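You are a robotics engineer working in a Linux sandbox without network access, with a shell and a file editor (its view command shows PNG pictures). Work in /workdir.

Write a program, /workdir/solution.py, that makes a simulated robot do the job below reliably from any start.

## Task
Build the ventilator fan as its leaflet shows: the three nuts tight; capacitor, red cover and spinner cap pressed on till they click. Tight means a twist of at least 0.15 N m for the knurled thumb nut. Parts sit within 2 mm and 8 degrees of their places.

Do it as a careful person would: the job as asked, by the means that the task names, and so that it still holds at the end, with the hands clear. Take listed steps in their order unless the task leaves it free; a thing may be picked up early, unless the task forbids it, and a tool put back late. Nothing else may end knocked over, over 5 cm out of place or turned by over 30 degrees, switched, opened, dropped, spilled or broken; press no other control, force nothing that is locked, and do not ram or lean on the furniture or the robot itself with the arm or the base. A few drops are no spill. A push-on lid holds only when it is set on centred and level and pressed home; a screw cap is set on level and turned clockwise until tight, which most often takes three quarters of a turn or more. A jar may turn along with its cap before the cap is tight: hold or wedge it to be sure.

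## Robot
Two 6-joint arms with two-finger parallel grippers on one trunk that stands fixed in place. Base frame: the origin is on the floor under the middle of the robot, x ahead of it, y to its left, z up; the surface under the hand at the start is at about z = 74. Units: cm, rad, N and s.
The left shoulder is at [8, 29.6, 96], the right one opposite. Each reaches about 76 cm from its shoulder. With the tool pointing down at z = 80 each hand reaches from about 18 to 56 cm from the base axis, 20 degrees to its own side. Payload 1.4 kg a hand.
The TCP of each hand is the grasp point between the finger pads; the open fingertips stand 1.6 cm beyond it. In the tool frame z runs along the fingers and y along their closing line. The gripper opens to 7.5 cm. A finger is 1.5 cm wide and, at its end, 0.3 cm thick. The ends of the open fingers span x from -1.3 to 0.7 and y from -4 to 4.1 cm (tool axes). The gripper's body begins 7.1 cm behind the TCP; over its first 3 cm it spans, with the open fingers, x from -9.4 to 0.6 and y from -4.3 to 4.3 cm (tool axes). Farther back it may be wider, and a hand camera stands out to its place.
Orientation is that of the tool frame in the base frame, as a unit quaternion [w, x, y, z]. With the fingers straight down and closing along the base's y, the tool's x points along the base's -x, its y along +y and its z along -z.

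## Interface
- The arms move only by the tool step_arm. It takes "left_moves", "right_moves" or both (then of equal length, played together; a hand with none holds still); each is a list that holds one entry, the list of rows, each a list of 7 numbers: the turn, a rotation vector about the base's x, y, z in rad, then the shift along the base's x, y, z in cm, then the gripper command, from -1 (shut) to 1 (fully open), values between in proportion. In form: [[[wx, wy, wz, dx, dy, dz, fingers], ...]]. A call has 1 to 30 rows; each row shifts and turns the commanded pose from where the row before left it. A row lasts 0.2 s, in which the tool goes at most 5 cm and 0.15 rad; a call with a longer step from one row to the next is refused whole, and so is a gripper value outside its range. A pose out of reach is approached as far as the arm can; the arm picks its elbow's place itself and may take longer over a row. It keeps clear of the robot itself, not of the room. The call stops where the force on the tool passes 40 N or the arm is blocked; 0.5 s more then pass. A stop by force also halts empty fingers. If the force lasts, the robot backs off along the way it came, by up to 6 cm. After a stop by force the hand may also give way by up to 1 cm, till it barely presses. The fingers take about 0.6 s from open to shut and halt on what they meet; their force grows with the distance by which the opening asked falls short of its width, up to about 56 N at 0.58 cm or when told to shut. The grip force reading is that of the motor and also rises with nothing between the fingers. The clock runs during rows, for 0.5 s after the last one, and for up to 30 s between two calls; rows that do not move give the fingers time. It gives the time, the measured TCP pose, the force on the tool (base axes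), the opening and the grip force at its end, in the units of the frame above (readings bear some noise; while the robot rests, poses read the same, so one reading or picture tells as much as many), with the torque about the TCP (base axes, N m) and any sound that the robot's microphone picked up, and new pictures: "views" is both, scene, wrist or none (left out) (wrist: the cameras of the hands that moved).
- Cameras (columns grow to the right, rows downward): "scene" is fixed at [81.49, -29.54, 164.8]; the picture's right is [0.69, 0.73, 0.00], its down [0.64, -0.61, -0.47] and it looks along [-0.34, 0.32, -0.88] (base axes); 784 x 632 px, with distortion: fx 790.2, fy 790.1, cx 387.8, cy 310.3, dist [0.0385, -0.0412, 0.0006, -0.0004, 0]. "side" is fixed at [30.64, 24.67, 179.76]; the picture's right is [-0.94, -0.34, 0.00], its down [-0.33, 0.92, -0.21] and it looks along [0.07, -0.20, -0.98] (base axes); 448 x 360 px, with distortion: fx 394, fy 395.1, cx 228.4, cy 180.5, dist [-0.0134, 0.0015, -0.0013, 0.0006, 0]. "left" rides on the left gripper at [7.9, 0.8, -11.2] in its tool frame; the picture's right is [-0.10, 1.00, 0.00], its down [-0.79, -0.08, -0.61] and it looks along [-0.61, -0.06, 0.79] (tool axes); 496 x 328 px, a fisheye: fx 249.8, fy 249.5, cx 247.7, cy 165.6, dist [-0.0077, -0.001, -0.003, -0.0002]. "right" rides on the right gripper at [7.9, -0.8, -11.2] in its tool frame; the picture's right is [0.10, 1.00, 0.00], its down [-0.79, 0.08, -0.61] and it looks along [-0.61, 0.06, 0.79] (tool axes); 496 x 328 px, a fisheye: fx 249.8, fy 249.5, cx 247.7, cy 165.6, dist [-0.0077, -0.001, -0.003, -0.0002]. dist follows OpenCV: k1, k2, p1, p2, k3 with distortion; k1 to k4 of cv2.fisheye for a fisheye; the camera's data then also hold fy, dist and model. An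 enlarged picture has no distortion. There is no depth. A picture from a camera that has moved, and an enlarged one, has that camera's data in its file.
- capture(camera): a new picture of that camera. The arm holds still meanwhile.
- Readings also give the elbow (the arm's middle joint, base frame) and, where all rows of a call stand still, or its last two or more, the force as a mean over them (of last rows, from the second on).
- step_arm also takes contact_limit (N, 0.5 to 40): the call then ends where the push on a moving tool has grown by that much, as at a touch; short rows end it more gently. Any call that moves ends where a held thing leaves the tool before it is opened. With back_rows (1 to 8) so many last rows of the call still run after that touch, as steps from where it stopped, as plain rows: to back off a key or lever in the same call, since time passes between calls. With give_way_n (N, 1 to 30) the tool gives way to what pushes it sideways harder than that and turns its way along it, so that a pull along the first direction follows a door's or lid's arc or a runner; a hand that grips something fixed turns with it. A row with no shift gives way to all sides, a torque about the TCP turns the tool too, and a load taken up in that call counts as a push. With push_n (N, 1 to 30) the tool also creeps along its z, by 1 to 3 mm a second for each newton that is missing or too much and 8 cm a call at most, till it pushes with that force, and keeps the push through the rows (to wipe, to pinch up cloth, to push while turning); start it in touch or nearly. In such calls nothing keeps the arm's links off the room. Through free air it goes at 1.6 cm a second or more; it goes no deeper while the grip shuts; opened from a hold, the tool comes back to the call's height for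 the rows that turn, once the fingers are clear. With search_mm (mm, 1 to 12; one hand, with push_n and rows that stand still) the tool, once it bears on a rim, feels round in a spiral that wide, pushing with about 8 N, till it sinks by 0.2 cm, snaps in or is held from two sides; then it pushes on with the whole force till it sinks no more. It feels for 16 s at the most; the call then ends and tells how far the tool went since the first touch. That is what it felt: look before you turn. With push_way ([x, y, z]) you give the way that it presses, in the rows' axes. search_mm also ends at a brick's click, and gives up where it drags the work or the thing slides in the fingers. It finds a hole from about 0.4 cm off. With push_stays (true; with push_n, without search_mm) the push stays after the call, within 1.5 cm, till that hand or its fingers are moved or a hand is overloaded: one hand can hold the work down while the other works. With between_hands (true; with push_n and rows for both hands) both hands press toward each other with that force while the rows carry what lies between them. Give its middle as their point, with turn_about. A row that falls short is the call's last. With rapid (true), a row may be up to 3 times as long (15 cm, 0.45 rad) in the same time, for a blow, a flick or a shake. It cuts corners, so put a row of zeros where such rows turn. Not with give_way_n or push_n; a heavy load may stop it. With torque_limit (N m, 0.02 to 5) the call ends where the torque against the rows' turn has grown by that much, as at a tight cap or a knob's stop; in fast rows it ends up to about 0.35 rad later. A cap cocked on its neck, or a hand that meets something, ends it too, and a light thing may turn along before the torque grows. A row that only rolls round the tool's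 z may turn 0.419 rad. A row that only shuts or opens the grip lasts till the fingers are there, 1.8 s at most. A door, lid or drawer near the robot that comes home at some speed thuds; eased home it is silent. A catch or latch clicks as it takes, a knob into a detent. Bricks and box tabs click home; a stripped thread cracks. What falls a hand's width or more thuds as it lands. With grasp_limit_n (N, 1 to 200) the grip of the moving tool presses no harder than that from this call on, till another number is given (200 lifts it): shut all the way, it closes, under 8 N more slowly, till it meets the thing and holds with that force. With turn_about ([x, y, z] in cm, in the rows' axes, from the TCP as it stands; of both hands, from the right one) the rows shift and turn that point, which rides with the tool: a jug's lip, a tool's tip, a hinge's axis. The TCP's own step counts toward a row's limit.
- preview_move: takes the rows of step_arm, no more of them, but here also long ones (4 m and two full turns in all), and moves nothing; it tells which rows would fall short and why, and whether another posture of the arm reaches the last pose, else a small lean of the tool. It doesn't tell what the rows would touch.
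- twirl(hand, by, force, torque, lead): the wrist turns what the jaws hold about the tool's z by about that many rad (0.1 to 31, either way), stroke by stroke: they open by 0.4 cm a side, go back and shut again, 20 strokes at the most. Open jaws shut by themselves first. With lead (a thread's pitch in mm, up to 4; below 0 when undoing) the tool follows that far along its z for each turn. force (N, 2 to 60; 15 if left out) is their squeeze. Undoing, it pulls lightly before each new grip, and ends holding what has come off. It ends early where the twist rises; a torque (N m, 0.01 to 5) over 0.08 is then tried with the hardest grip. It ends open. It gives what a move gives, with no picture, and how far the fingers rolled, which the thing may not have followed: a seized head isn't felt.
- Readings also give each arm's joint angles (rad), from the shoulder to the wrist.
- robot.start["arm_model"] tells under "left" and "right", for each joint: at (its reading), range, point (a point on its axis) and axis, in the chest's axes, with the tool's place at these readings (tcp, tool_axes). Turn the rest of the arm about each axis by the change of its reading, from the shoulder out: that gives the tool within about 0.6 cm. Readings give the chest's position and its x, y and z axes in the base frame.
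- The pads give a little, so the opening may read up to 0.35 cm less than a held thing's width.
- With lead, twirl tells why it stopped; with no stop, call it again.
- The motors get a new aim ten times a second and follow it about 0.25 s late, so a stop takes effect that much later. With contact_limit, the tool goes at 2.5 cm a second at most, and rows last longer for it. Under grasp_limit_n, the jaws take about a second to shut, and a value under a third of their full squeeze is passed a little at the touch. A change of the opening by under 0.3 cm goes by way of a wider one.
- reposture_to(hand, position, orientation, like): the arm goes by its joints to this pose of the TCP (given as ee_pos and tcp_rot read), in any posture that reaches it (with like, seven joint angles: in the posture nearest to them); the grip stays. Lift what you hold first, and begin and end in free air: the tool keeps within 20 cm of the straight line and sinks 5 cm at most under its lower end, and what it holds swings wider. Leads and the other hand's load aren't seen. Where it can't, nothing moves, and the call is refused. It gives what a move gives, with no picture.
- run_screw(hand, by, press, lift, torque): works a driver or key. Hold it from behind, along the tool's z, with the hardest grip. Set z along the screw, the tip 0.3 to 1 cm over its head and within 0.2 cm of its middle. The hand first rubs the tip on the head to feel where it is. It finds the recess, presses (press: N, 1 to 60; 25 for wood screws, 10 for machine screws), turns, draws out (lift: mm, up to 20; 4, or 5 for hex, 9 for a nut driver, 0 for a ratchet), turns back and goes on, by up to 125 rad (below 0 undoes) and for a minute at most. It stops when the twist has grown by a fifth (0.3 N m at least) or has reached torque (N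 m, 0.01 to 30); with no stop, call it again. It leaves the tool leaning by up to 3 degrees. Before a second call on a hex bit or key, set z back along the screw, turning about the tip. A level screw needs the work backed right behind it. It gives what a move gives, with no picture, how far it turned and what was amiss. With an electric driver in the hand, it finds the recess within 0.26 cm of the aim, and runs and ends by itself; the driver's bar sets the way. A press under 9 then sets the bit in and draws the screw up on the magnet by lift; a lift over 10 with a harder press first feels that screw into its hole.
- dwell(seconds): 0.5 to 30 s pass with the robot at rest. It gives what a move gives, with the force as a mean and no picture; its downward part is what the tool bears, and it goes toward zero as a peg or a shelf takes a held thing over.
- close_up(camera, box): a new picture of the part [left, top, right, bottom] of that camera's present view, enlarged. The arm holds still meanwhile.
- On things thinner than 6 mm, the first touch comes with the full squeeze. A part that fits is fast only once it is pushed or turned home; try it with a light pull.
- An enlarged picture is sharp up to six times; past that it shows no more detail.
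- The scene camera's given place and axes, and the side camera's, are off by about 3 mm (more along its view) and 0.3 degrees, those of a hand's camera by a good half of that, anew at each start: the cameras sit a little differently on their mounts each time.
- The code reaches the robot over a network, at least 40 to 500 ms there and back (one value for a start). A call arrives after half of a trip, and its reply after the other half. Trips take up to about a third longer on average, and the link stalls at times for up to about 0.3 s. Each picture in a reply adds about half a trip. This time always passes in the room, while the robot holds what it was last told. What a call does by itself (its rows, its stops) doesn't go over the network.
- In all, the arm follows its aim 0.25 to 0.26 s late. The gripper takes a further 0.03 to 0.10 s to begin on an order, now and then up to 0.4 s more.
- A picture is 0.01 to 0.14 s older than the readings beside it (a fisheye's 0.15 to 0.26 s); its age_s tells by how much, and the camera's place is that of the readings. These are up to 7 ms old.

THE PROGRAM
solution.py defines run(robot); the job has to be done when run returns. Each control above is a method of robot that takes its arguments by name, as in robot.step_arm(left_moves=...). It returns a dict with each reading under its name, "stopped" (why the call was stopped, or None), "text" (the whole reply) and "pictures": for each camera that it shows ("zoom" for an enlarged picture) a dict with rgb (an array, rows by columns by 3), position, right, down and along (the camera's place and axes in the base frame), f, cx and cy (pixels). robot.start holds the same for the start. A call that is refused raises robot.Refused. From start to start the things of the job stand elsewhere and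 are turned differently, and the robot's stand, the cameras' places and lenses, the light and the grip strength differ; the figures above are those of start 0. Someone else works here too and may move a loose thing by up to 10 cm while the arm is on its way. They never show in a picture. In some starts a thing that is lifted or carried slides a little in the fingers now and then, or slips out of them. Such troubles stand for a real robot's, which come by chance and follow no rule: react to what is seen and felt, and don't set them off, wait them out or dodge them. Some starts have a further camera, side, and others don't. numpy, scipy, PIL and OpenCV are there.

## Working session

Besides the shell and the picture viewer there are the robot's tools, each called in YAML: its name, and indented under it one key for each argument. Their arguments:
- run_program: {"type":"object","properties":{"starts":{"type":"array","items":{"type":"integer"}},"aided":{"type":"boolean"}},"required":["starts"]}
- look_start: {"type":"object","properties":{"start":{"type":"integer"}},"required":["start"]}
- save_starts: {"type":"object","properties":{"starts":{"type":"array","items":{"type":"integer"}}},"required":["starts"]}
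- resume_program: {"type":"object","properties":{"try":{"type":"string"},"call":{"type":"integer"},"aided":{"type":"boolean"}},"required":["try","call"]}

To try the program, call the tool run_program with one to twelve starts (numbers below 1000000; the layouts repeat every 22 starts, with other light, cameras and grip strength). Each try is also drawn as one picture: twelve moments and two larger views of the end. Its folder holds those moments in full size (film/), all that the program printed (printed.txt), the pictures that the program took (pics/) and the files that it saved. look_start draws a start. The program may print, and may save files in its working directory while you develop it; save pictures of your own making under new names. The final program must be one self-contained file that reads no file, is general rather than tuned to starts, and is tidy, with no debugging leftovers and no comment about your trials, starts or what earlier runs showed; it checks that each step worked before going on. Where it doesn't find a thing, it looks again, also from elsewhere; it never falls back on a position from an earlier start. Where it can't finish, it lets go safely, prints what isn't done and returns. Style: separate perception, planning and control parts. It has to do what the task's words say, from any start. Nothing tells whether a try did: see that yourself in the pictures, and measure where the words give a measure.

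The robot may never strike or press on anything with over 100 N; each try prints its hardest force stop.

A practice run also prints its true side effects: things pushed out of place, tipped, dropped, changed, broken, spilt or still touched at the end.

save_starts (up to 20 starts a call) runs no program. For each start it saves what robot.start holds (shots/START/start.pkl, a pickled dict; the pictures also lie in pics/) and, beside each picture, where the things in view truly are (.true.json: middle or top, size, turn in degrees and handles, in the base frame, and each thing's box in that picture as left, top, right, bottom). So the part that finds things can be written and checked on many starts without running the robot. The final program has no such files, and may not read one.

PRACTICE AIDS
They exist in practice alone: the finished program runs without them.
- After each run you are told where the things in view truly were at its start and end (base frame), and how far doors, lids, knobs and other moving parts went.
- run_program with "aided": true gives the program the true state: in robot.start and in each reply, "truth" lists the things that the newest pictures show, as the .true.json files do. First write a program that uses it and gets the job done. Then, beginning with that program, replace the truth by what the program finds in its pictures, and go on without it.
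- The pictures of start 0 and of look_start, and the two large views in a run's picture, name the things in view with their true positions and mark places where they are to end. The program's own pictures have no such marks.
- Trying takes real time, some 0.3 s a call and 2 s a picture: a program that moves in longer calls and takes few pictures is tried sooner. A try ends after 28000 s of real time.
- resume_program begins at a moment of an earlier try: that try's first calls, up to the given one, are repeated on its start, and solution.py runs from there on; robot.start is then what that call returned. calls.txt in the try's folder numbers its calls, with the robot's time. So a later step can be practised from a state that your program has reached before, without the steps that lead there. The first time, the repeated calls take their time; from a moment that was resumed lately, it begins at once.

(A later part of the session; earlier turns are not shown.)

run_program:
  starts: [311,318,319,320,321,322,323,325,326,327,328,329]

```text
start 311: the program ran to its end; ended at 1864 s after 1151 calls; force stops 1, the hardest at 40 N; side effects: none; picture: runs/021_start311/film.png
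truly, at the start (base frame, cm): ventilator frame middle [49.7, -12.4, 77.3], turned 90.0 degrees; long distance tube middle [43.6, 0.5, 76.0], turned -127.0 degrees; long distance tube middle [45.8, 37.8, 74.6], turned 157.0 degrees; long distance tube middle [61.5, -21.7, 76.0], turned 167.0 degrees; red-sealed bearing middle [47.1, 8.5, 75.6], turned 116.0 degrees; red-sealed bearing middle [50.9, 2.5, 74.4], turned -55.0 degrees; small wound stator middle [29.0, -14.2, 75.9], turned -23.0 degrees; cage rotor middle [61.4, 31.5, 75.6], turned 4.0 degrees; nylon spacer middle [61.0, -16.5, 74.5], turned 8.0 degrees; three-eared end shield middle [60.6, -30.6, 75.4], turned -77.0 degrees; shaft collar middle [64.4, 4.6, 74.4], turned 22.0 degrees; fan propeller middle [65.3, -5.3, 75.1], turned -90.0 degrees; porcelain fuse carrier middle [38.9, 14.7, 76.2], turned -49.0 degrees; knurled thumb nut middle [36.0, 2.3, 74.7], turned 58.0 degrees; knurled thumb nut middle [68.8, 11.9, 74.7], turned 67.0 degrees; knurled thumb nut middle [55.1, 29.2, 74.7], turned 171.0 degrees
truly, at the end (base frame, cm): ventilator frame middle [32.5, -0.6, 77.3], turned 70.0 degrees; long distance tube middle [37.1, -2.3, 77.4], turned -177.0 degrees; long distance tube middle [28.9, -3.8, 77.4], turned -72.0 degrees; long distance tube middle [31.7, 4.1, 77.4], turned -112.0 degrees; red-sealed bearing middle [32.5, -0.7, 75.6], turned 76.0 degrees; red-sealed bearing middle [32.5, -0.6, 80.0], turned -41.0 degrees; small wound stator middle [32.5, -0.7, 77.5], turned -42.0 degrees; cage rotor middle [32.5, -0.7, 80.2], turned 49.0 degrees; nylon spacer middle [32.5, -0.7, 79.1], turned 41.0 degrees; three-eared end shield middle [31.7, -1.4, 79.6], turned -50.0 degrees; shaft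 collar middle [32.5, -0.6, 81.8], turned 23.0 degrees; fan propeller middle [32.6, -0.9, 83.4], turned -85.0 degrees; porcelain fuse carrier middle [39.4, 3.0, 76.1], turned -110.0 degrees; knurled thumb nut middle [31.7, 4.1, 80.5], turned 77.0 degrees; knurled thumb nut middle [28.9, -3.7, 80.5], turned -7.0 degrees; knurled thumb nut middle [37.1, -2.3, 80.5], turned 28.0 degrees
Setback: no good grip on the bearing.
The fan is built.

start 318: the program ran to its end; ended at 1818 s after 909 calls; force stops 0; side effects: none; picture: runs/021_start318/film.png
truly, at the start (base frame, cm): ventilator frame middle [46.6, 0.2, 77.3], turned -23.0 degrees; long distance tube middle [36.0, 29.4, 76.0], turned -146.0 degrees; long distance tube middle [62.5, 30.1, 76.0], turned 170.0 degrees; long distance tube middle [60.5, 35.4, 76.0], turned -151.0 degrees; red-sealed bearing middle [30.6, 13.3, 74.4], turned -112.0 degrees; red-sealed bearing middle [69.8, 11.6, 74.4], turned 160.0 degrees; small wound stator middle [37.5, -17.4, 75.9], turned -121.0 degrees; cage rotor middle [50.6, 27.4, 80.2], turned 156.0 degrees; nylon spacer middle [54.1, 40.1, 74.5], turned -94.0 degrees; three-eared end shield middle [53.4, -23.4, 75.4], turned -9.0 degrees; shaft collar middle [39.4, 13.5, 75.6], turned -87.0 degrees; fan propeller middle [65.0, 1.5, 75.1], turned -90.0 degrees; porcelain fuse carrier middle [54.9, 31.4, 75.2], turned -73.0 degrees; knurled thumb nut middle [40.3, 28.5, 75.9], turned -156.0 degrees; knurled thumb nut middle [47.9, 33.4, 74.7], turned 177.0 degrees; knurled thumb nut middle [37.0, 22.5, 74.7], turned 86.0 degrees
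truly, at the end (base frame, cm): ventilator frame middle [33.5, -0.3, 77.3], turned -23.0 degrees; long distance tube middle [31.6, -4.7, 77.4], turned 119.0 degrees; long distance tube middle [30.6, 3.6, 77.4], turned 77.0 degrees; long distance tube middle [38.3, 0.2, 77.4], turned -154.0 degrees; red-sealed bearing middle [33.5, -0.3, 75.6], turned -125.0 degrees; red-sealed bearing middle [33.6, -0.3, 80.0], turned 136.0 degrees; small wound stator middle [33.6, -0.3, 77.5], turned -104.0 degrees; cage rotor middle [33.6, -0.3, 80.2], turned 113.0 degrees; three-eared end shield middle [34.7, -0.1, 79.6], turned 97.0 degrees; shaft collar middle [33.6, -0.3, 81.8], turned -108.0 degrees; fan propeller middle [33.7, -0.5, 83.4], turned -57.0 degrees; porcelain fuse carrier middle [36.8, -7.3, 76.1], turned 157.0 degrees; knurled thumb nut middle [30.7, 3.6, 80.5], turned 116.0 degrees; knurled thumb nut middle [31.6, -4.7, 80.5], turned 32.0 degrees; knurled thumb nut middle [38.3, 0.3, 80.5], turned 47.0 degrees; spinner cap middle [33.6, -0.3, 85.5], turned 100.0 degrees
The fan is built.

start 319: the program ran to its end; ended at 1427 s after 904 calls; force stops 0; side effects: none; picture: runs/021_start319/film.png
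truly, at the start (base frame, cm): ventilator frame middle [49.3, -8.0, 77.3], turned -90.0 degrees; long distance tube middle [65.5, 18.2, 77.2], turned -106.0 degrees; long distance tube middle [53.0, 6.0, 76.0], turned -170.0 degrees; long distance tube middle [46.3, 30.6, 76.0], turned 157.0 degrees; red-sealed bearing middle [50.7, 21.4, 75.6], turned 28.0 degrees; red-sealed bearing middle [33.9, -6.1, 74.4], turned 67.0 degrees; small wound stator middle [35.7, -22.2, 75.9], turned 146.0 degrees; cage rotor middle [32.1, 12.2, 79.0], turned 89.0 degrees; nylon spacer middle [32.4, 8.0, 74.5], turned 98.0 degrees; three-eared end shield middle [54.5, -35.3, 75.4], turned 145.0 degrees; shaft collar middle [41.3, 3.4, 74.4], turned -33.0 degrees; fan propeller middle [65.3, -5.1, 75.1], turned -89.0 degrees; porcelain fuse carrier middle [68.3, 10.0, 74.6], turned 81.0 degrees; knurled thumb nut middle [64.9, 4.0, 74.7], turned -153.0 degrees; knurled thumb nut middle [34.5, 26.7, 74.7], turned -2.0 degrees; knurled thumb nut middle [60.4, 27.2, 74.7], turned 52.0 degrees
truly, at the end (base frame, cm): ventilator frame middle [32.4, -4.3, 77.3], turned -30.0 degrees; long distance tube middle [29.9, -0.1, 77.4], turned -148.0 degrees; long distance tube middle [37.1, -4.3, 77.4], turned 89.0 degrees; long distance tube middle [30.0, -8.5, 77.4], turned 46.0 degrees; red-sealed bearing middle [32.4, -4.3, 80.0], turned -15.0 degrees; red-sealed bearing middle [32.4, -4.3, 75.6], turned 89.0 degrees; small wound stator middle [32.4, -4.3, 77.5], turned 166.0 degrees; cage rotor middle [32.4, -4.3, 80.2], turned 80.0 degrees; nylon spacer middle [32.4, -4.3, 79.1], turned 89.0 degrees; three-eared end shield middle [31.8, -3.3, 79.6], turned -150.0 degrees; shaft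 collar middle [32.4, -4.3, 81.8], turned -43.0 degrees; fan propeller middle [32.4, -4.5, 83.4], turned -85.0 degrees; porcelain fuse carrier middle [34.7, -11.7, 76.1], turned 150.0 degrees; knurled thumb nut middle [30.0, -0.1, 80.5], turned 140.0 degrees; knurled thumb nut middle [29.9, -8.4, 80.5], turned -128.0 degrees; knurled thumb nut middle [37.2, -4.3, 80.5], turned 135.0 degrees
Setback: the fingers do not get to the tube.
The fan is built.

start 320: the program ran to its end; ended at 1674 s after 899 calls; force stops 0; side effects: none; picture: runs/021_start320/film.png
truly, at the start (base frame, cm): ventilator frame middle [49.2, -0.9, 77.3], turned -179.0 degrees; long distance tube middle [33.5, 18.1, 76.0], turned -19.0 degrees; long distance tube middle [52.6, 22.5, 77.2], turned 140.0 degrees; long distance tube middle [36.1, 30.3, 76.0], turned -97.0 degrees; red-sealed bearing middle [27.9, 22.7, 74.4], turned 67.0 degrees; red-sealed bearing middle [36.8, 35.0, 74.4], turned -8.0 degrees; small wound stator middle [28.6, 1.2, 75.9], turned 102.0 degrees; cage rotor middle [44.6, 40.7, 79.0], turned -69.0 degrees; nylon spacer middle [53.6, 42.6, 74.5], turned 6.0 degrees; three-eared end shield middle [58.1, -21.3, 75.4], turned -5.0 degrees; shaft collar middle [62.9, 18.8, 75.6], turned 102.0 degrees; fan propeller middle [65.3, 4.8, 75.1], turned -90.0 degrees; porcelain fuse carrier middle [68.9, 16.1, 75.0], turned 19.0 degrees; knurled thumb nut middle [53.4, 10.2, 74.7], turned 162.0 degrees; knurled thumb nut middle [31.8, 10.7, 74.7], turned 104.0 degrees; knurled thumb nut middle [45.5, 15.6, 74.7], turned -118.0 degrees
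truly, at the end (base frame, cm): ventilator frame middle [34.4, -0.4, 77.3], turned -179.0 degrees; long distance tube middle [30.3, -2.9, 77.4], turned 12.0 degrees; long distance tube middle [38.5, -2.8, 77.4], turned 171.0 degrees; long distance tube middle [34.4, 4.4, 77.4], turned -166.0 degrees; red-sealed bearing middle [34.4, -0.4, 75.6], turned 45.0 degrees; red-sealed bearing middle [34.4, -0.4, 80.0], turned -51.0 degrees; small wound stator middle [34.4, -0.4, 77.5], turned 133.0 degrees; cage rotor middle [34.4, -0.4, 80.2], turned -138.0 degrees; three-eared end shield middle [34.4, 0.7, 79.6], turned -179.0 degrees; shaft collar middle [34.4, -0.4, 81.8], turned 64.0 degrees; fan propeller middle [34.4, -0.6, 83.4], turned -84.0 degrees; porcelain fuse carrier middle [28.6, 4.7, 76.1], turned 1.0 degrees; knurled thumb nut middle [30.3, -2.9, 80.5], turned 88.0 degrees; knurled thumb nut middle [34.3, 4.4, 80.5], turned 53.0 degrees; knurled thumb nut middle [38.6, -2.8, 80.5], turned -124.0 degrees; spinner cap middle [34.4, -0.4, 85.5], turned -11.0 degrees
The fan is built.

start 321: the program ran to its end; ended at 1507 s after 868 calls; force stops 0; side effects: none; picture: runs/021_start321/film.png
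truly, at the start (base frame, cm): ventilator frame middle [50.0, -6.5, 77.3], turned -89.0 degrees; long distance tube middle [38.4, 1.7, 76.0], turned -144.0 degrees; long distance tube middle [62.7, 29.6, 76.0], turned 5.0 degrees; long distance tube middle [42.7, 4.6, 76.0], turned -10.0 degrees; red-sealed bearing middle [33.1, 2.6, 74.4], turned -163.0 degrees; red-sealed bearing middle [72.8, 18.0, 74.4], turned -6.0 degrees; small wound stator middle [24.0, -16.0, 75.9], turned 83.0 degrees; cage rotor middle [38.0, -6.4, 79.0], turned 61.0 degrees; nylon spacer middle [62.6, 4.0, 74.5], turned 170.0 degrees; three-eared end shield middle [50.4, -36.2, 75.4], turned -155.0 degrees; shaft collar middle [24.2, -4.1, 74.4], turned 154.0 degrees; fan propeller middle [65.3, -5.2, 75.1], turned -90.0 degrees; porcelain fuse carrier middle [59.4, 21.2, 76.2], turned -166.0 degrees; knurled thumb nut middle [56.5, 7.8, 75.9], turned 97.0 degrees; knurled thumb nut middle [53.2, 26.6, 74.7], turned -64.0 degrees; knurled thumb nut middle [41.2, 15.3, 75.9], turned 79.0 degrees
truly, at the end (base frame, cm): ventilator frame middle [30.4, 3.8, 77.3], turned -49.0 degrees; long distance tube middle [26.7, 0.6, 77.4], turned -116.0 degrees; long distance tube middle [29.4, 8.5, 77.4], turned -46.0 degrees; long distance tube middle [34.9, 2.2, 77.4], turned -19.0 degrees; red-sealed bearing middle [30.4, 3.8, 75.6], turned -160.0 degrees; red-sealed bearing middle [72.8, 18.0, 74.4], turned -6.0 degrees; small wound stator middle [29.2, 3.0, 79.0], turned 16.0 degrees; cage rotor middle [38.0, -6.4, 79.0], turned 61.0 degrees; nylon spacer middle [62.6, 4.0, 74.5], turned 170.0 degrees; three-eared end shield middle [50.4, -36.2, 75.4], turned -155.0 degrees; shaft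 collar middle [24.2, -4.1, 74.4], turned 154.0 degrees; fan propeller middle [65.3, -5.2, 75.1], turned -90.0 degrees; porcelain fuse carrier middle [30.3, -4.0, 76.1], turned -49.0 degrees; knurled thumb nut middle [56.5, 7.8, 75.9], turned 97.0 degrees; knurled thumb nut middle [53.2, 26.6, 74.7], turned -64.0 degrees; knurled thumb nut middle [41.2, 15.3, 75.9], turned 79.0 degrees
Setback: the stator slipped out of the fingers.
Setback: the stator is not to be found.
Setback: the stator is not to be found.
Setback: the stator is not to be found.
Setback: the stator is not to be found.
Setback: the stator is not to be found.
Setback: the stator is not to be found.
Setback: the stator is not to be found.
Setback: the stator is not to be found.
Setback: the stator is not to be found.
Not done: stator, rotor, nylon spacer, bearing, end shield, nut, nut, nut, collar, propeller, spinner cap.

start 322: the program ran to its end; ended at 2067 s after 964 calls; force stops 0; side effects: none; picture: runs/021_start322/film.png
truly, at the start (base frame, cm): ventilator frame middle [34.7, -4.1, 77.3], turned 96.0 degrees; long distance tube middle [47.8, 10.4, 77.2], turned 143.0 degrees; long distance tube middle [46.1, 26.0, 76.0], turned 180.0 degrees; long distance tube middle [69.8, 11.2, 76.0], turned 139.0 degrees; red-sealed bearing middle [77.0, 12.0, 74.4], turned 70.0 degrees; red-sealed bearing middle [58.9, 9.0, 75.6], turned 132.0 degrees; small wound stator middle [55.3, -23.1, 75.9], turned -168.0 degrees; cage rotor middle [40.1, 25.4, 79.0], turned 83.0 degrees; nylon spacer middle [53.6, -13.6, 74.5], turned 9.0 degrees; three-eared end shield middle [42.3, -34.9, 75.4], turned -75.0 degrees; shaft collar middle [50.0, 27.9, 74.4], turned 115.0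 degrees; fan propeller middle [60.7, -3.1, 75.1], turned -15.0 degrees; porcelain fuse carrier middle [69.9, 16.2, 75.0], turned 137.0 degrees; knurled thumb nut middle [35.3, 20.2, 74.7], turned 24.0 degrees; knurled thumb nut middle [63.6, 18.8, 75.9], turned 47.0 degrees; knurled thumb nut middle [62.9, 24.9, 74.7], turned -60.0 degrees
truly, at the end (base frame, cm): ventilator frame middle [35.3, -0.8, 77.3], turned 175.0 degrees; long distance tube middle [35.6, 3.9, 77.4], turned 89.0 degrees; long distance tube middle [31.0, -2.8, 77.4], turned -162.0 degrees; long distance tube middle [39.2, -3.5, 77.4], turned 161.0 degrees; red-sealed bearing middle [35.3, -0.8, 80.0], turned 47.0 degrees; red-sealed bearing middle [35.3, -0.8, 75.6], turned 117.0 degrees; small wound stator middle [35.3, -0.8, 77.5], turned -8.0 degrees; cage rotor middle [35.3, -0.8, 80.2], turned 40.0 degrees; three-eared end shield middle [34.3, -1.3, 79.6], turned -65.0 degrees; shaft collar middle [35.3, -0.8, 81.8], turned 72.0 degrees; fan propeller middle [35.6, -0.8, 83.4], turned 3.0 degrees; porcelain fuse carrier middle [29.9, 4.9, 76.1], turned 176.0 degrees; knurled thumb nut middle [35.6, 4.0, 80.5], turned -83.0 degrees; knurled thumb nut middle [30.9, -2.9, 80.5], turned -12.0 degrees; knurled thumb nut middle [39.2, -3.5, 80.5], turned 164.0 degrees; spinner cap middle [35.3, -0.8, 85.5], turned 144.0 degrees
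Setback: no good grip on the nut.
The fan is built.

start 323: the program ran to its end; ended at 1574 s after 957 calls; force stops 0; side effects: none; picture: runs/021_start323/film.png
truly, at the start (base frame, cm): ventilator frame middle [49.3, -8.0, 77.3], turned -90.0 degrees; long distance tube middle [45.1, 20.2, 77.2], turned -13.0 degrees; long distance tube middle [61.2, 23.5, 77.2], turned -97.0 degrees; long distance tube middle [42.0, 4.1, 76.0], turned -83.0 degrees; red-sealed bearing middle [45.6, 6.0, 74.4], turned 51.0 degrees; red-sealed bearing middle [52.5, 4.3, 74.4], turned 77.0 degrees; small wound stator middle [34.5, -17.9, 75.9], turned 120.0 degrees; cage rotor middle [35.3, 7.6, 79.0], turned 105.0 degrees; nylon spacer middle [28.0, 11.7, 74.5], turned -45.0 degrees; three-eared end shield middle [62.3, -23.9, 75.4], turned -100.0 degrees; shaft collar middle [56.9, 30.0, 74.4], turned 2.0 degrees; fan propeller middle [64.6, -3.2, 75.1], turned -91.0 degrees; porcelain fuse carrier middle [55.0, 25.3, 74.6], turned -76.0 degrees; knurled thumb nut middle [69.4, 21.6, 74.7], turned 163.0 degrees; knurled thumb nut middle [51.5, 14.6, 75.9], turned 111.0 degrees; knurled thumb nut middle [34.2, -6.9, 74.7], turned -142.0 degrees
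truly, at the end (base frame, cm): ventilator frame middle [34.4, -4.5, 77.3], turned -10.0 degrees; long distance tube middle [39.0, -2.9, 77.4], turned -4.0 degrees; long distance tube middle [30.8, -1.4, 77.4], turned -138.0 degrees; long distance tube middle [33.6, -9.2, 77.4], turned -153.0 degrees; red-sealed bearing middle [34.4, -4.5, 75.6], turned 91.0 degrees; red-sealed bearing middle [34.5, -4.5, 80.0], turned -54.0 degrees; small wound stator middle [34.4, -4.5, 77.5], turned 120.0 degrees; cage rotor middle [34.4, -4.5, 80.2], turned 95.0 degrees; nylon spacer middle [34.5, -4.5, 79.1], turned -65.0 degrees; three-eared end shield middle [34.3, -5.6, 79.6], turned -10.0 degrees; shaft collar middle [34.5, -4.5, 81.8], turned 32.0 degrees; fan propeller middle [34.5, -4.7, 83.4], turned -63.0 degrees; porcelain fuse carrier middle [39.2, -10.6, 76.1], turned -10.0 degrees; knurled thumb nut middle [30.8, -1.4, 80.5], turned 97.0 degrees; knurled thumb nut middle [38.9, -2.8, 80.5], turned 60.0 degrees; knurled thumb nut middle [33.6, -9.2, 80.5], turned -137.0 degrees
Setback: no good grip on the fuse carrier.
The fan is built.

start 325: the program ran to its end; ended at 1757 s after 933 calls; force stops 0; side effects: none; picture: runs/021_start325/film.png
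truly, at the start (base frame, cm): ventilator frame middle [49.3, -8.0, 77.3], turned -90.0 degrees; long distance tube middle [36.5, 11.9, 76.0], turned -81.0 degrees; long distance tube middle [40.9, 5.9, 76.0], turned -119.0 degrees; long distance tube middle [37.1, -7.6, 76.0], turned 70.0 degrees; red-sealed bearing middle [55.1, 13.3, 75.6], turned -166.0 degrees; red-sealed bearing middle [46.8, 24.3, 75.1], turned 101.0 degrees; small wound stator middle [28.1, -16.8, 75.9], turned -85.0 degrees; cage rotor middle [60.1, 30.4, 79.0], turned 168.0 degrees; nylon spacer middle [40.9, 8.8, 75.7], turned 5.0 degrees; three-eared end shield middle [57.0, -26.8, 75.4], turned -92.0 degrees; shaft collar middle [62.4, 4.1, 74.4], turned -25.0 degrees; fan propeller middle [65.3, -5.3, 75.1], turned -90.0 degrees; porcelain fuse carrier middle [61.1, 25.2, 75.0], turned -37.0 degrees; knurled thumb nut middle [47.0, 4.9, 74.7], turned -41.0 degrees; knurled thumb nut middle [52.2, 8.5, 75.9], turned -10.0 degrees; knurled thumb nut middle [38.4, 24.3, 75.0], turned 7.0 degrees
truly, at the end (base frame, cm): ventilator frame middle [33.4, 0.4, 77.3], turned -49.0 degrees; long distance tube middle [38.0, -1.2, 77.4], turned -90.0 degrees; long distance tube middle [32.6, 5.2, 77.4], turned -97.0 degrees; long distance tube middle [29.8, -2.7, 77.4], turned 81.0 degrees; red-sealed bearing middle [33.4, 0.4, 75.6], turned 97.0 degrees; red-sealed bearing middle [33.5, 0.4, 80.0], turned -36.0 degrees; small wound stator middle [33.4, 0.5, 77.5], turned -42.0 degrees; cage rotor middle [33.4, 0.4, 80.2], turned 117.0 degrees; nylon spacer middle [33.4, 0.4, 79.1], turned -6.0 degrees; three-eared end shield middle [33.3, 1.5, 79.6], turned -169.0 degrees; shaft collar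 middle [33.5, 0.4, 81.8], turned -44.0 degrees; fan propeller middle [33.5, 0.2, 83.4], turned -73.0 degrees; porcelain fuse carrier middle [33.3, -7.4, 76.1], turned 131.0 degrees; knurled thumb nut middle [29.8, -2.7, 80.5], turned -159.0 degrees; knurled thumb nut middle [38.0, -1.2, 80.5], turned 36.0 degrees; knurled thumb nut middle [32.6, 5.1, 80.5], turned -81.0 degrees
Setback: the spinner cap is not where it was.
The fan is built.

start 326: the program ran to its end; ended at 1902 s after 1179 calls; force stops 0; side effects: none; picture: runs/021_start326/film.png
truly, at the start (base frame, cm): ventilator frame middle [47.6, -3.9, 77.3], turned -8.0 degrees; long distance tube middle [56.9, 5.3, 74.6], turned -2.0 degrees; long distance tube middle [64.2, -14.0, 76.0], turned -106.0 degrees; long distance tube middle [40.9, 26.5, 74.6], turned 180.0 degrees; red-sealed bearing middle [34.0, 6.8, 74.4], turned -166.0 degrees; red-sealed bearing middle [24.6, 4.8, 74.4], turned 157.0 degrees; small wound stator middle [33.6, -34.9, 75.9], turned -103.0 degrees; cage rotor middle [50.0, 28.3, 79.0], turned 99.0 degrees; nylon spacer middle [49.1, -16.4, 74.5], turned -121.0 degrees; three-eared end shield middle [51.8, -29.1, 75.4], turned 129.0 degrees; shaft collar middle [64.5, 19.9, 75.6], turned -2.0 degrees; fan propeller middle [65.3, -5.2, 75.1], turned -90.0 degrees; porcelain fuse carrier middle [42.1, 21.2, 76.2], turned 40.0 degrees; knurled thumb nut middle [60.7, 27.1, 74.7], turned 62.0 degrees; knurled thumb nut middle [52.3, 12.0, 75.9], turned 102.0 degrees; knurled thumb nut middle [53.7, 17.7, 75.9], turned 112.0 degrees
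truly, at the end (base frame, cm): ventilator frame middle [33.5, -4.3, 77.3], turned -28.0 degrees; long distance tube middle [31.0, -0.3, 77.4], turned 20.0 degrees; long distance tube middle [31.3, -8.6, 77.4], turned -74.0 degrees; long distance tube middle [38.3, -4.2, 77.4], turned -88.0 degrees; red-sealed bearing middle [33.6, -4.4, 75.6], turned -156.0 degrees; red-sealed bearing middle [33.6, -4.4, 80.0], turned 119.0 degrees; small wound stator middle [33.6, -4.4, 77.5], turned -64.0 degrees; cage rotor middle [33.6, -4.4, 80.2], turned 51.0 degrees; nylon spacer middle [33.6, -4.4, 79.1], turned -98.0 degrees; three-eared end shield middle [33.0, -3.5, 79.6], turned -148.0 degrees; shaft collar middle [33.6, -4.4, 81.8], turned -38.0 degrees; fan propeller middle [33.5, -4.6, 83.4], turned -103.0 degrees; porcelain fuse carrier middle [36.3, -11.7, 76.1], turned 152.0 degrees; knurled thumb nut middle [31.3, -8.6, 80.5], turned 43.0 degrees; knurled thumb nut middle [31.0, -0.3, 80.5], turned -34.0 degrees; knurled thumb nut middle [38.3, -4.2, 80.5], turned 34.0 degrees
Setback: the fuse carrier is not where it was.
Setback: the tube is not where it was.
The fan is built.

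start 327: the program ran to its end; ended at 1584 s after 916 calls; force stops 0; side effects: none; picture: runs/021_start327/film.png
truly, at the start (base frame, cm): ventilator frame middle [49.3, -8.0, 77.3], turned -90.0 degrees; long distance tube middle [37.7, 3.2, 76.0], turned 121.0 degrees; long distance tube middle [64.5, 17.5, 77.2], turned -94.0 degrees; long distance tube middle [51.0, 7.9, 77.2], turned -12.0 degrees; red-sealed bearing middle [33.1, 8.9, 74.4], turned 24.0 degrees; red-sealed bearing middle [54.3, 4.1, 74.4], turned 92.0 degrees; small wound stator middle [47.3, -25.5, 75.9], turned 103.0 degrees; cage rotor middle [69.0, 16.9, 79.0], turned 109.0 degrees; nylon spacer middle [39.4, 8.6, 75.7], turned 131.0 degrees; three-eared end shield middle [63.1, -28.9, 75.4], turned -162.0 degrees; shaft collar middle [44.6, 26.3, 74.4], turned 21.0 degrees; fan propeller middle [65.0, -5.1, 75.1], turned -86.0 degrees; porcelain fuse carrier middle [69.2, 9.3, 74.6], turned -82.0 degrees; knurled thumb nut middle [37.6, -13.6, 74.7], turned -57.0 degrees; knurled thumb nut middle [43.8, 4.1, 74.7], turned 6.0 degrees; knurled thumb nut middle [35.4, 23.2, 74.7], turned -15.0 degrees
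truly, at the end (base frame, cm): ventilator frame middle [30.4, -4.5, 77.3], turned -31.0 degrees; long distance tube middle [28.0, -8.7, 77.4], turned 109.0 degrees; long distance tube middle [28.1, -0.3, 77.4], turned -134.0 degrees; long distance tube middle [35.2, -4.6, 77.4], turned -83.0 degrees; red-sealed bearing middle [30.4, -4.5, 75.6], turned 14.0 degrees; red-sealed bearing middle [30.4, -4.5, 80.0], turned 61.0 degrees; small wound stator middle [30.4, -4.5, 77.5], turned 123.0 degrees; cage rotor middle [30.4, -4.5, 80.2], turned 56.0 degrees; nylon spacer middle [30.4, -4.5, 79.1], turned 97.0 degrees; three-eared end shield middle [29.9, -3.5, 79.6], turned -151.0 degrees; shaft collar middle [30.4, -4.6, 81.8], turned -29.0 degrees; fan propeller middle [30.5, -4.8, 83.4], turned -65.0 degrees; porcelain fuse carrier middle [32.7, -12.0, 76.1], turned -31.0 degrees; knurled thumb nut middle [28.1, -0.3, 80.5], turned 26.0 degrees; knurled thumb nut middle [35.2, -4.6, 80.5], turned -52.0 degrees; knurled thumb nut middle [28.0, -8.6, 80.5], turned -149.0 degrees
The fan is built.

start 328: the program ran to its end; ended at 1891 s after 985 calls; force stops 0; side effects: none; picture: runs/021_start328/film.png
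truly, at the start (base frame, cm): ventilator frame middle [37.3, 5.8, 77.3], turned 91.0 degrees; long distance tube middle [32.2, 26.7, 76.0], turned 57.0 degrees; long distance tube middle [68.4, 22.5, 76.0], turned -4.0 degrees; long distance tube middle [48.2, 40.6, 76.0], turned 94.0 degrees; red-sealed bearing middle [74.0, 29.2, 74.4], turned 129.0 degrees; red-sealed bearing middle [34.7, 35.2, 74.4], turned 2.0 degrees; small wound stator middle [39.3, -10.0, 75.9], turned -67.0 degrees; cage rotor middle [33.5, 20.5, 79.0], turned -64.0 degrees; nylon spacer middle [35.6, 29.9, 74.5], turned -1.0 degrees; three-eared end shield middle [31.0, -23.1, 75.4], turned -114.0 degrees; shaft collar middle [42.8, 39.7, 74.4], turned 63.0 degrees; fan propeller middle [59.7, -18.1, 75.1], turned -86.0 degrees; porcelain fuse carrier middle [55.7, 10.1, 75.0], turned -55.0 degrees; knurled thumb nut middle [62.5, 30.0, 75.9], turned -109.0 degrees; knurled thumb nut middle [51.7, 39.3, 74.7], turned 175.0 degrees; knurled thumb nut middle [55.3, 27.0, 75.9], turned -131.0 degrees
truly, at the end (base frame, cm): ventilator frame middle [33.6, 4.6, 77.3], turned 91.0 degrees; long distance tube middle [38.4, 4.6, 77.4], turned 58.0 degrees; long distance tube middle [31.2, 0.4, 77.4], turned -53.0 degrees; long distance tube middle [31.1, 8.7, 77.4], turned 37.0 degrees; red-sealed bearing middle [33.6, 4.6, 80.0], turned 154.0 degrees; red-sealed bearing middle [33.6, 4.5, 75.6], turned -57.0 degrees; small wound stator middle [33.6, 4.6, 77.5], turned -86.0 degrees; cage rotor middle [33.6, 4.6, 80.2], turned -83.0 degrees; nylon spacer middle [33.6, 4.6, 79.1], turned -40.0 degrees; three-eared end shield middle [33.1, 3.6, 79.6], turned -29.0 degrees; shaft collar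 middle [33.6, 4.6, 81.8], turned 4.0 degrees; fan propeller middle [33.5, 4.3, 83.4], turned -113.0 degrees; porcelain fuse carrier middle [38.7, 10.5, 76.1], turned -89.0 degrees; knurled thumb nut middle [31.2, 0.4, 80.5], turned 117.0 degrees; knurled thumb nut middle [31.1, 8.7, 80.5], turned -47.0 degrees; knurled thumb nut middle [38.4, 4.6, 80.5], turned 99.0 degrees
Setback: the nut is not where it was.
The fan is built.

start 329: the program ran to its end; ended at 456 s after 240 calls; force stops 12, the hardest at 40 N; side effects: none; picture: runs/021_start329/film.png
truly, at the start (base frame, cm): ventilator frame middle [44.9, -25.6, 77.3], turned -134.0 degrees; long distance tube middle [51.5, -16.4, 76.0], turned -21.0 degrees; long distance tube middle [63.8, -20.1, 77.2], turned 174.0 degrees; long distance tube middle [43.4, -47.2, 76.0], turned 57.0 degrees; red-sealed bearing middle [47.2, -1.2, 74.4], turned 12.0 degrees; red-sealed bearing middle [68.8, -28.0, 74.4], turned -175.0 degrees; small wound stator middle [46.9, -41.9, 75.9], turned -64.0 degrees; cage rotor middle [73.3, -16.8, 80.2], turned -56.0 degrees; nylon spacer middle [33.5, -16.9, 74.5], turned 111.0 degrees; three-eared end shield middle [30.9, -57.8, 75.4], turned -120.0 degrees; shaft collar middle [61.9, -27.8, 74.4], turned -77.0 degrees; fan propeller middle [56.6, -35.8, 75.1], turned -135.0 degrees; porcelain fuse carrier middle [61.8, 5.4, 75.0], turned -89.0 degrees; knurled thumb nut middle [63.1, -7.5, 75.9], turned 17.0 degrees; knurled thumb nut middle [73.5, -24.8, 74.7], turned 168.0 degrees; knurled thumb nut middle [45.1, -9.5, 74.7], turned -132.0 degrees
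truly, at the end (base frame, cm): ventilator frame middle [44.9, -25.6, 77.3], turned -134.0 degrees; long distance tube middle [51.5, -16.4, 76.0], turned -21.0 degrees; long distance tube middle [63.8, -20.1, 77.2], turned 174.0 degrees; long distance tube middle [43.4, -47.2, 76.0], turned 57.0 degrees; red-sealed bearing middle [47.2, -1.2, 74.4], turned 12.0 degrees; red-sealed bearing middle [68.8, -28.0, 74.4], turned -175.0 degrees; small wound stator middle [46.9, -41.9, 75.9], turned -64.0 degrees; cage rotor middle [73.3, -16.8, 80.2], turned -56.0 degrees; nylon spacer middle [33.5, -16.9, 74.5], turned 111.0 degrees; three-eared end shield middle [30.9, -57.8, 75.4], turned -120.0 degrees; shaft collar middle [61.9, -27.8, 74.4], turned -77.0 degrees; fan propeller middle [56.6, -35.8, 75.1], turned -135.0 degrees; porcelain fuse carrier middle [61.8, 5.4, 75.0], turned -89.0 degrees; knurled thumb nut middle [63.1, -7.5, 75.9], turned 17.0 degrees; knurled thumb nut middle [73.5, -24.8, 74.7], turned 168.0 degrees; knurled thumb nut middle [45.1, -9.5, 74.7], turned -132.0 degrees
e commanded pose is now the measured one.
Setback: the left arm was stopped on its way: stopped in row 14 (left hand): the force on the tool passed its limit at 40 N (the readings are from after the stop); the commanded pose is now the measured one.
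Setback: the left arm was stopped on its way: stopped in row 14 (left hand): the force on the tool passed its limit at 40 N (the readings are from after the stop); the commanded pose is now the measured one.
Setback: the left arm was stopped on its way: stopped in row 13 (left hand): the force on the tool passed its limit at 40 N (the readings are from after the stop); the commanded pose is now the measured one.
Setback: the left arm was stopped on its way: stopped in row 14 (left hand): the force on the tool passed its limit at 40 N (the readings are from after the stop); the commanded pose is now the measured one.
Setback: the left arm was stopped on its way: stopped in row 14 (left hand): the force on the tool passed its limit at 40 N (the readings are from after the stop); the commanded pose is now the measured one.
Setback: the left arm was stopped on its way: stopped in row 14 (left hand): the force on the tool passed its limit at 40 N (the readings are from after the stop); the commanded pose is now the measured one.
Setback: the left arm was stopped on its way: stopped in row 14 (left hand): the force on the tool passed its limit at 40 N (the readings are from after the stop); the commanded pose is now the measured one.
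Setback: the left arm was stopped on its way: stopped in row 14 (left hand): the force on the tool passed its limit at 40 N (the readings are from after the stop); the commanded pose is now the measured one.
Setback: the left arm was stopped on its way: stopped in row 14 (left hand): the force on the tool passed its limit at 40 N (the readings are from after the stop); the commanded pose is now the measured one.
Setback: the left arm was stopped on its way: stopped in row 11 (left hand): the force on the tool passed its limit at 40 N (the readings are from after the stop); the commanded pose is now the measured one.
Setback: the left arm was stopped on its way: stopped in row 12 (left hand): the force on the tool passed its limit at 40 N (the readings are from after the stop); the commanded pose is now the measured one.
Not done: capacitor, fuse carrier, red cover, tube, tube, tube, bearing, stator, rotor, nylon spacer, bearing, end shield, nut, nut, nut, collar, propeller, spinner cap.
```

```bash
cd /workdir; head -c 9000 runs/021_start329/trace.txt | cut -c1-220
```

```text
0 0 survey
12 6 room shield[ 32.8 -57.9  74. ] propeller[ 58.4 -35.   74. ] stator[ 48.3 -41.4  74. ] tube[ 44.7 -46.8  74. ] cover[ 34.6 -36.5  73.9] spacer[ 34.7 -16.1  74. ] carrier[64.1  6.7 73.9] bearing[ 27.6 -30.6  75.2] T90
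12 6 sweep [frame]
12 6  hover [67. 15. 74.] 28
15 34  search L [67. 15. 74.] 12 [frame] -> []
15 34  hover [67. -3. 74.] 28
18 45  search R [67. -3. 74.] 12 [frame] -> []
18 45  hover [67. 32. 74.] 28
20 52   !! step_arm stopped in row 13 (left hand): the force on the tool passed its limit at 40 N (the readings are from after the stop); the commanded pose is now the measured one
20 52   SETBACK the left arm was stopped on its way: stopped in row 13 (left hand): the force on the tool passed its limit at 40 N (the readings are from after the stop); the commanded pose is now the measured one
20 52 recover 
20 52  find_frame False
20 52   survey
32 57   room shield[ 32.8 -57.9  74. ] propeller[ 58.4 -35.   74. ] stator[ 48.3 -41.4  74. ] tube[ 44.7 -46.8  74. ] cover[ 34.6 -36.5  73.9] spacer[ 34.7 -16.1  74. ] carrier[64.1  6.7 73.9] bearing[ 27.6 -30.6  75.2] 
32 57   sweep [frame]
32 57    hover [67. 15. 74.] 28
35 73    search L [67. 15. 74.] 12 [frame] -> []
35 73    hover [67. -3. 74.] 28
38 83    search R [67. -3. 74.] 12 [frame] -> []
38 83    hover [67. 32. 74.] 28
40 91     !! step_arm stopped in row 14 (left hand): the force on the tool passed its limit at 40 N (the readings are from after the stop); the commanded pose is now the measured one
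40 91     SETBACK the left arm was stopped on its way: stopped in row 14 (left hand): the force on the tool passed its limit at 40 N (the readings are from after the stop); the commanded pose is now the measured one
40 91 recover 
40 91  find_frame False
40 91   survey
52 96   room shield[ 32.8 -57.9  74. ] propeller[ 58.4 -35.   74. ] stator[ 48.3 -41.4  74. ] tube[ 44.7 -46.8  74. ] cover[ 34.6 -36.5  73.9] spacer[ 34.7 -16.1  74. ] carrier[64.1  6.7 73.9] bearing[ 27.6 -30.6  75.2] 
52 96   sweep [frame]
52 96    hover [67. 15. 74.] 28
55 110    search L [67. 15. 74.] 12 [frame] -> []
55 110    hover [67. -3. 74.] 28
58 120    search R [67. -3. 74.] 12 [frame] -> []
58 120    hover [67. 32. 74.] 28
60 128     !! step_arm stopped in row 14 (left hand): the force on the tool passed its limit at 40 N (the readings are from after the stop); the commanded pose is now the measured one
60 128     SETBACK the left arm was stopped on its way: stopped in row 14 (left hand): the force on the tool passed its limit at 40 N (the readings are from after the stop); the commanded pose is now the measured one
60 128 recover 
60 128  find_frame False
60 128   survey
72 133   room shield[ 32.8 -57.9  74. ] propeller[ 58.4 -35.   74. ] stator[ 48.3 -41.4  74. ] tube[ 44.7 -46.8  74. ] cover[ 34.6 -36.5  73.9] spacer[ 34.7 -16.1  74. ] carrier[64.1  6.7 73.9] bearing[ 27.6 -30.6  75.2]
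72 133   sweep [frame]
72 133    hover [67. 15. 74.] 28
75 147    search L [67. 15. 74.] 12 [frame] -> []
75 147    hover [67. -3. 74.] 28
78 157    search R [67. -3. 74.] 12 [frame] -> []
78 157    hover [67. 32. 74.] 28
80 166     !! step_arm stopped in row 13 (left hand): the force on the tool passed its limit at 40 N (the readings are from after the stop); the commanded pose is now the measured one
80 166     SETBACK the left arm was stopped on its way: stopped in row 13 (left hand): the force on the tool passed its limit at 40 N (the readings are from after the stop); the commanded pose is now the measured one
80 166 recover 
80 166  find_frame False
80 166   survey
92 170   room shield[ 32.8 -57.9  74. ] propeller[ 58.4 -35.   74. ] stator[ 48.3 -41.4  74. ] tube[ 44.7 -46.8  74. ] cover[ 34.6 -36.5  73.9] spacer[ 34.7 -16.1  74. ] carrier[64.1  6.7 73.9] bearing[ 27.6 -30.6  75.2]
92 170   sweep [frame]
92 170    hover [67. 15. 74.] 28
95 184    search L [67. 15. 74.] 12 [frame] -> []
95 184    hover [67. -3. 74.] 28
98 195    search R [67. -3. 74.] 12 [frame] -> []
98 195    hover [67. 32. 74.] 28
100 204     !! step_arm stopped in row 14 (left hand): the force on the tool passed its limit at 40 N (the readings are from after the stop); the commanded pose is now the measured one
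100 204     SETBACK the left arm was stopped on its way: stopped in row 14 (left hand): the force on the tool passed its limit at 40 N (the readings are from after the stop); the commanded pose is now the measured one
100 204 recover 
100 204  find_frame False
100 204   survey
112 208   room shield[ 32.8 -57.9  74. ] propeller[ 58.4 -35.   74. ] stator[ 48.3 -41.4  74. ] tube[ 44.7 -46.8  74. ] cover[ 34.6 -36.5  73.9] spacer[ 34.7 -16.1  74. ] carrier[64.1  6.7 73.9] bearing[ 27.6 -30.6  75.2
112 208   sweep [frame]
112 208    hover [67. 15. 74.] 28
115 223    search L [67. 15. 74.] 12 [frame] -> []
115 223    hover [67. -3. 74.] 28
118 232    search R [67. -3. 74.] 12 [frame] -> []
118 232    hover [67. 32. 74.] 28
120 240     !! step_arm stopped in row 14 (left hand): the force on the tool passed its limit at 40 N (the readings are from after the stop); the commanded pose is now the measured one
120 240     SETBACK the left arm was stopped on its way: stopped in row 14 (left hand): the force on the tool passed its limit at 40 N (the readings are from after the stop); the commanded pose is now the measured one
120 240 recover 
120 240  find_frame False
120 240   survey
132 245   room shield[ 32.8 -57.9  74. ] propeller[ 58.4 -35.   74. ] stator[ 48.3 -41.4  74. ] tube[ 44.7 -46.8  74. ] cover[ 34.6 -36.5  73.9] spacer[ 34.7 -16.1  74. ] carrier[64.1  6.7 73.9] bearing[ 27.6 -30.6  75.2
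132 245   sweep [frame]
132 245    hover [67. 15. 74.] 28
135 258    search L [67. 15. 74.] 12 [frame] -> []
135 258    hover [67. -3. 74.] 28
138 268    search R [67. -3. 74.] 12 [frame] -> []
138 268    hover [67. 32. 74.] 28
140 276     !! step_arm stopped in row 14 (left hand): the force on the tool passed its limit at 40 N (the readings are from after the stop); the commanded pose is now the measured one
140 276     SETBACK the left arm was stopped on its way: stopped in row 14 (left hand): the force on the tool passed its limit at 40 N (the readings are from after the stop); the commanded pose is now the measured one
140 276 recover 
140 276  find_frame False
140 276   survey
152 280   room shield[ 32.8 -57.9  74. ] propeller[ 58.4 -35.   74. ] stator[ 48.3 -41.4  74. ] tube[ 44.7 -46.8  74. ] cover[ 34.6 -36.5  73.9] spacer[ 34.7 -16.1  74. ] carrier[64.1  6.7 73.9] bearing[ 27.6 -30.6  75.2
152 280   sweep [frame]
152 280    hover [67. 15. 74.] 28
155 294    search L [67. 15. 74.] 12 [frame] -> []
155 294    hover [67. -3. 74.] 28
158 304    search R [67. -3. 74.] 12 [frame] -> []
158 304    hover [67. 32. 74.] 28
160 312     !! step_arm stopped in row 14 (left hand): the force on the tool passed its limit at 40 N (the readings are from after the stop); the commanded pose is now the measured one
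160 312     SETBACK the left arm was stopped on its way: stopped in row 14 (left hand): the force on the tool passed its limit at 40 N (the readings are from after the stop); the commanded pose is now the measured one
160 312 recover 
160 312  find_frame False
160 312   survey
172 316   room shield[ 32.8 -57.9  74. ] propeller[ 58.4 -35.   74. ] stator[ 48.3 -41.4 
```

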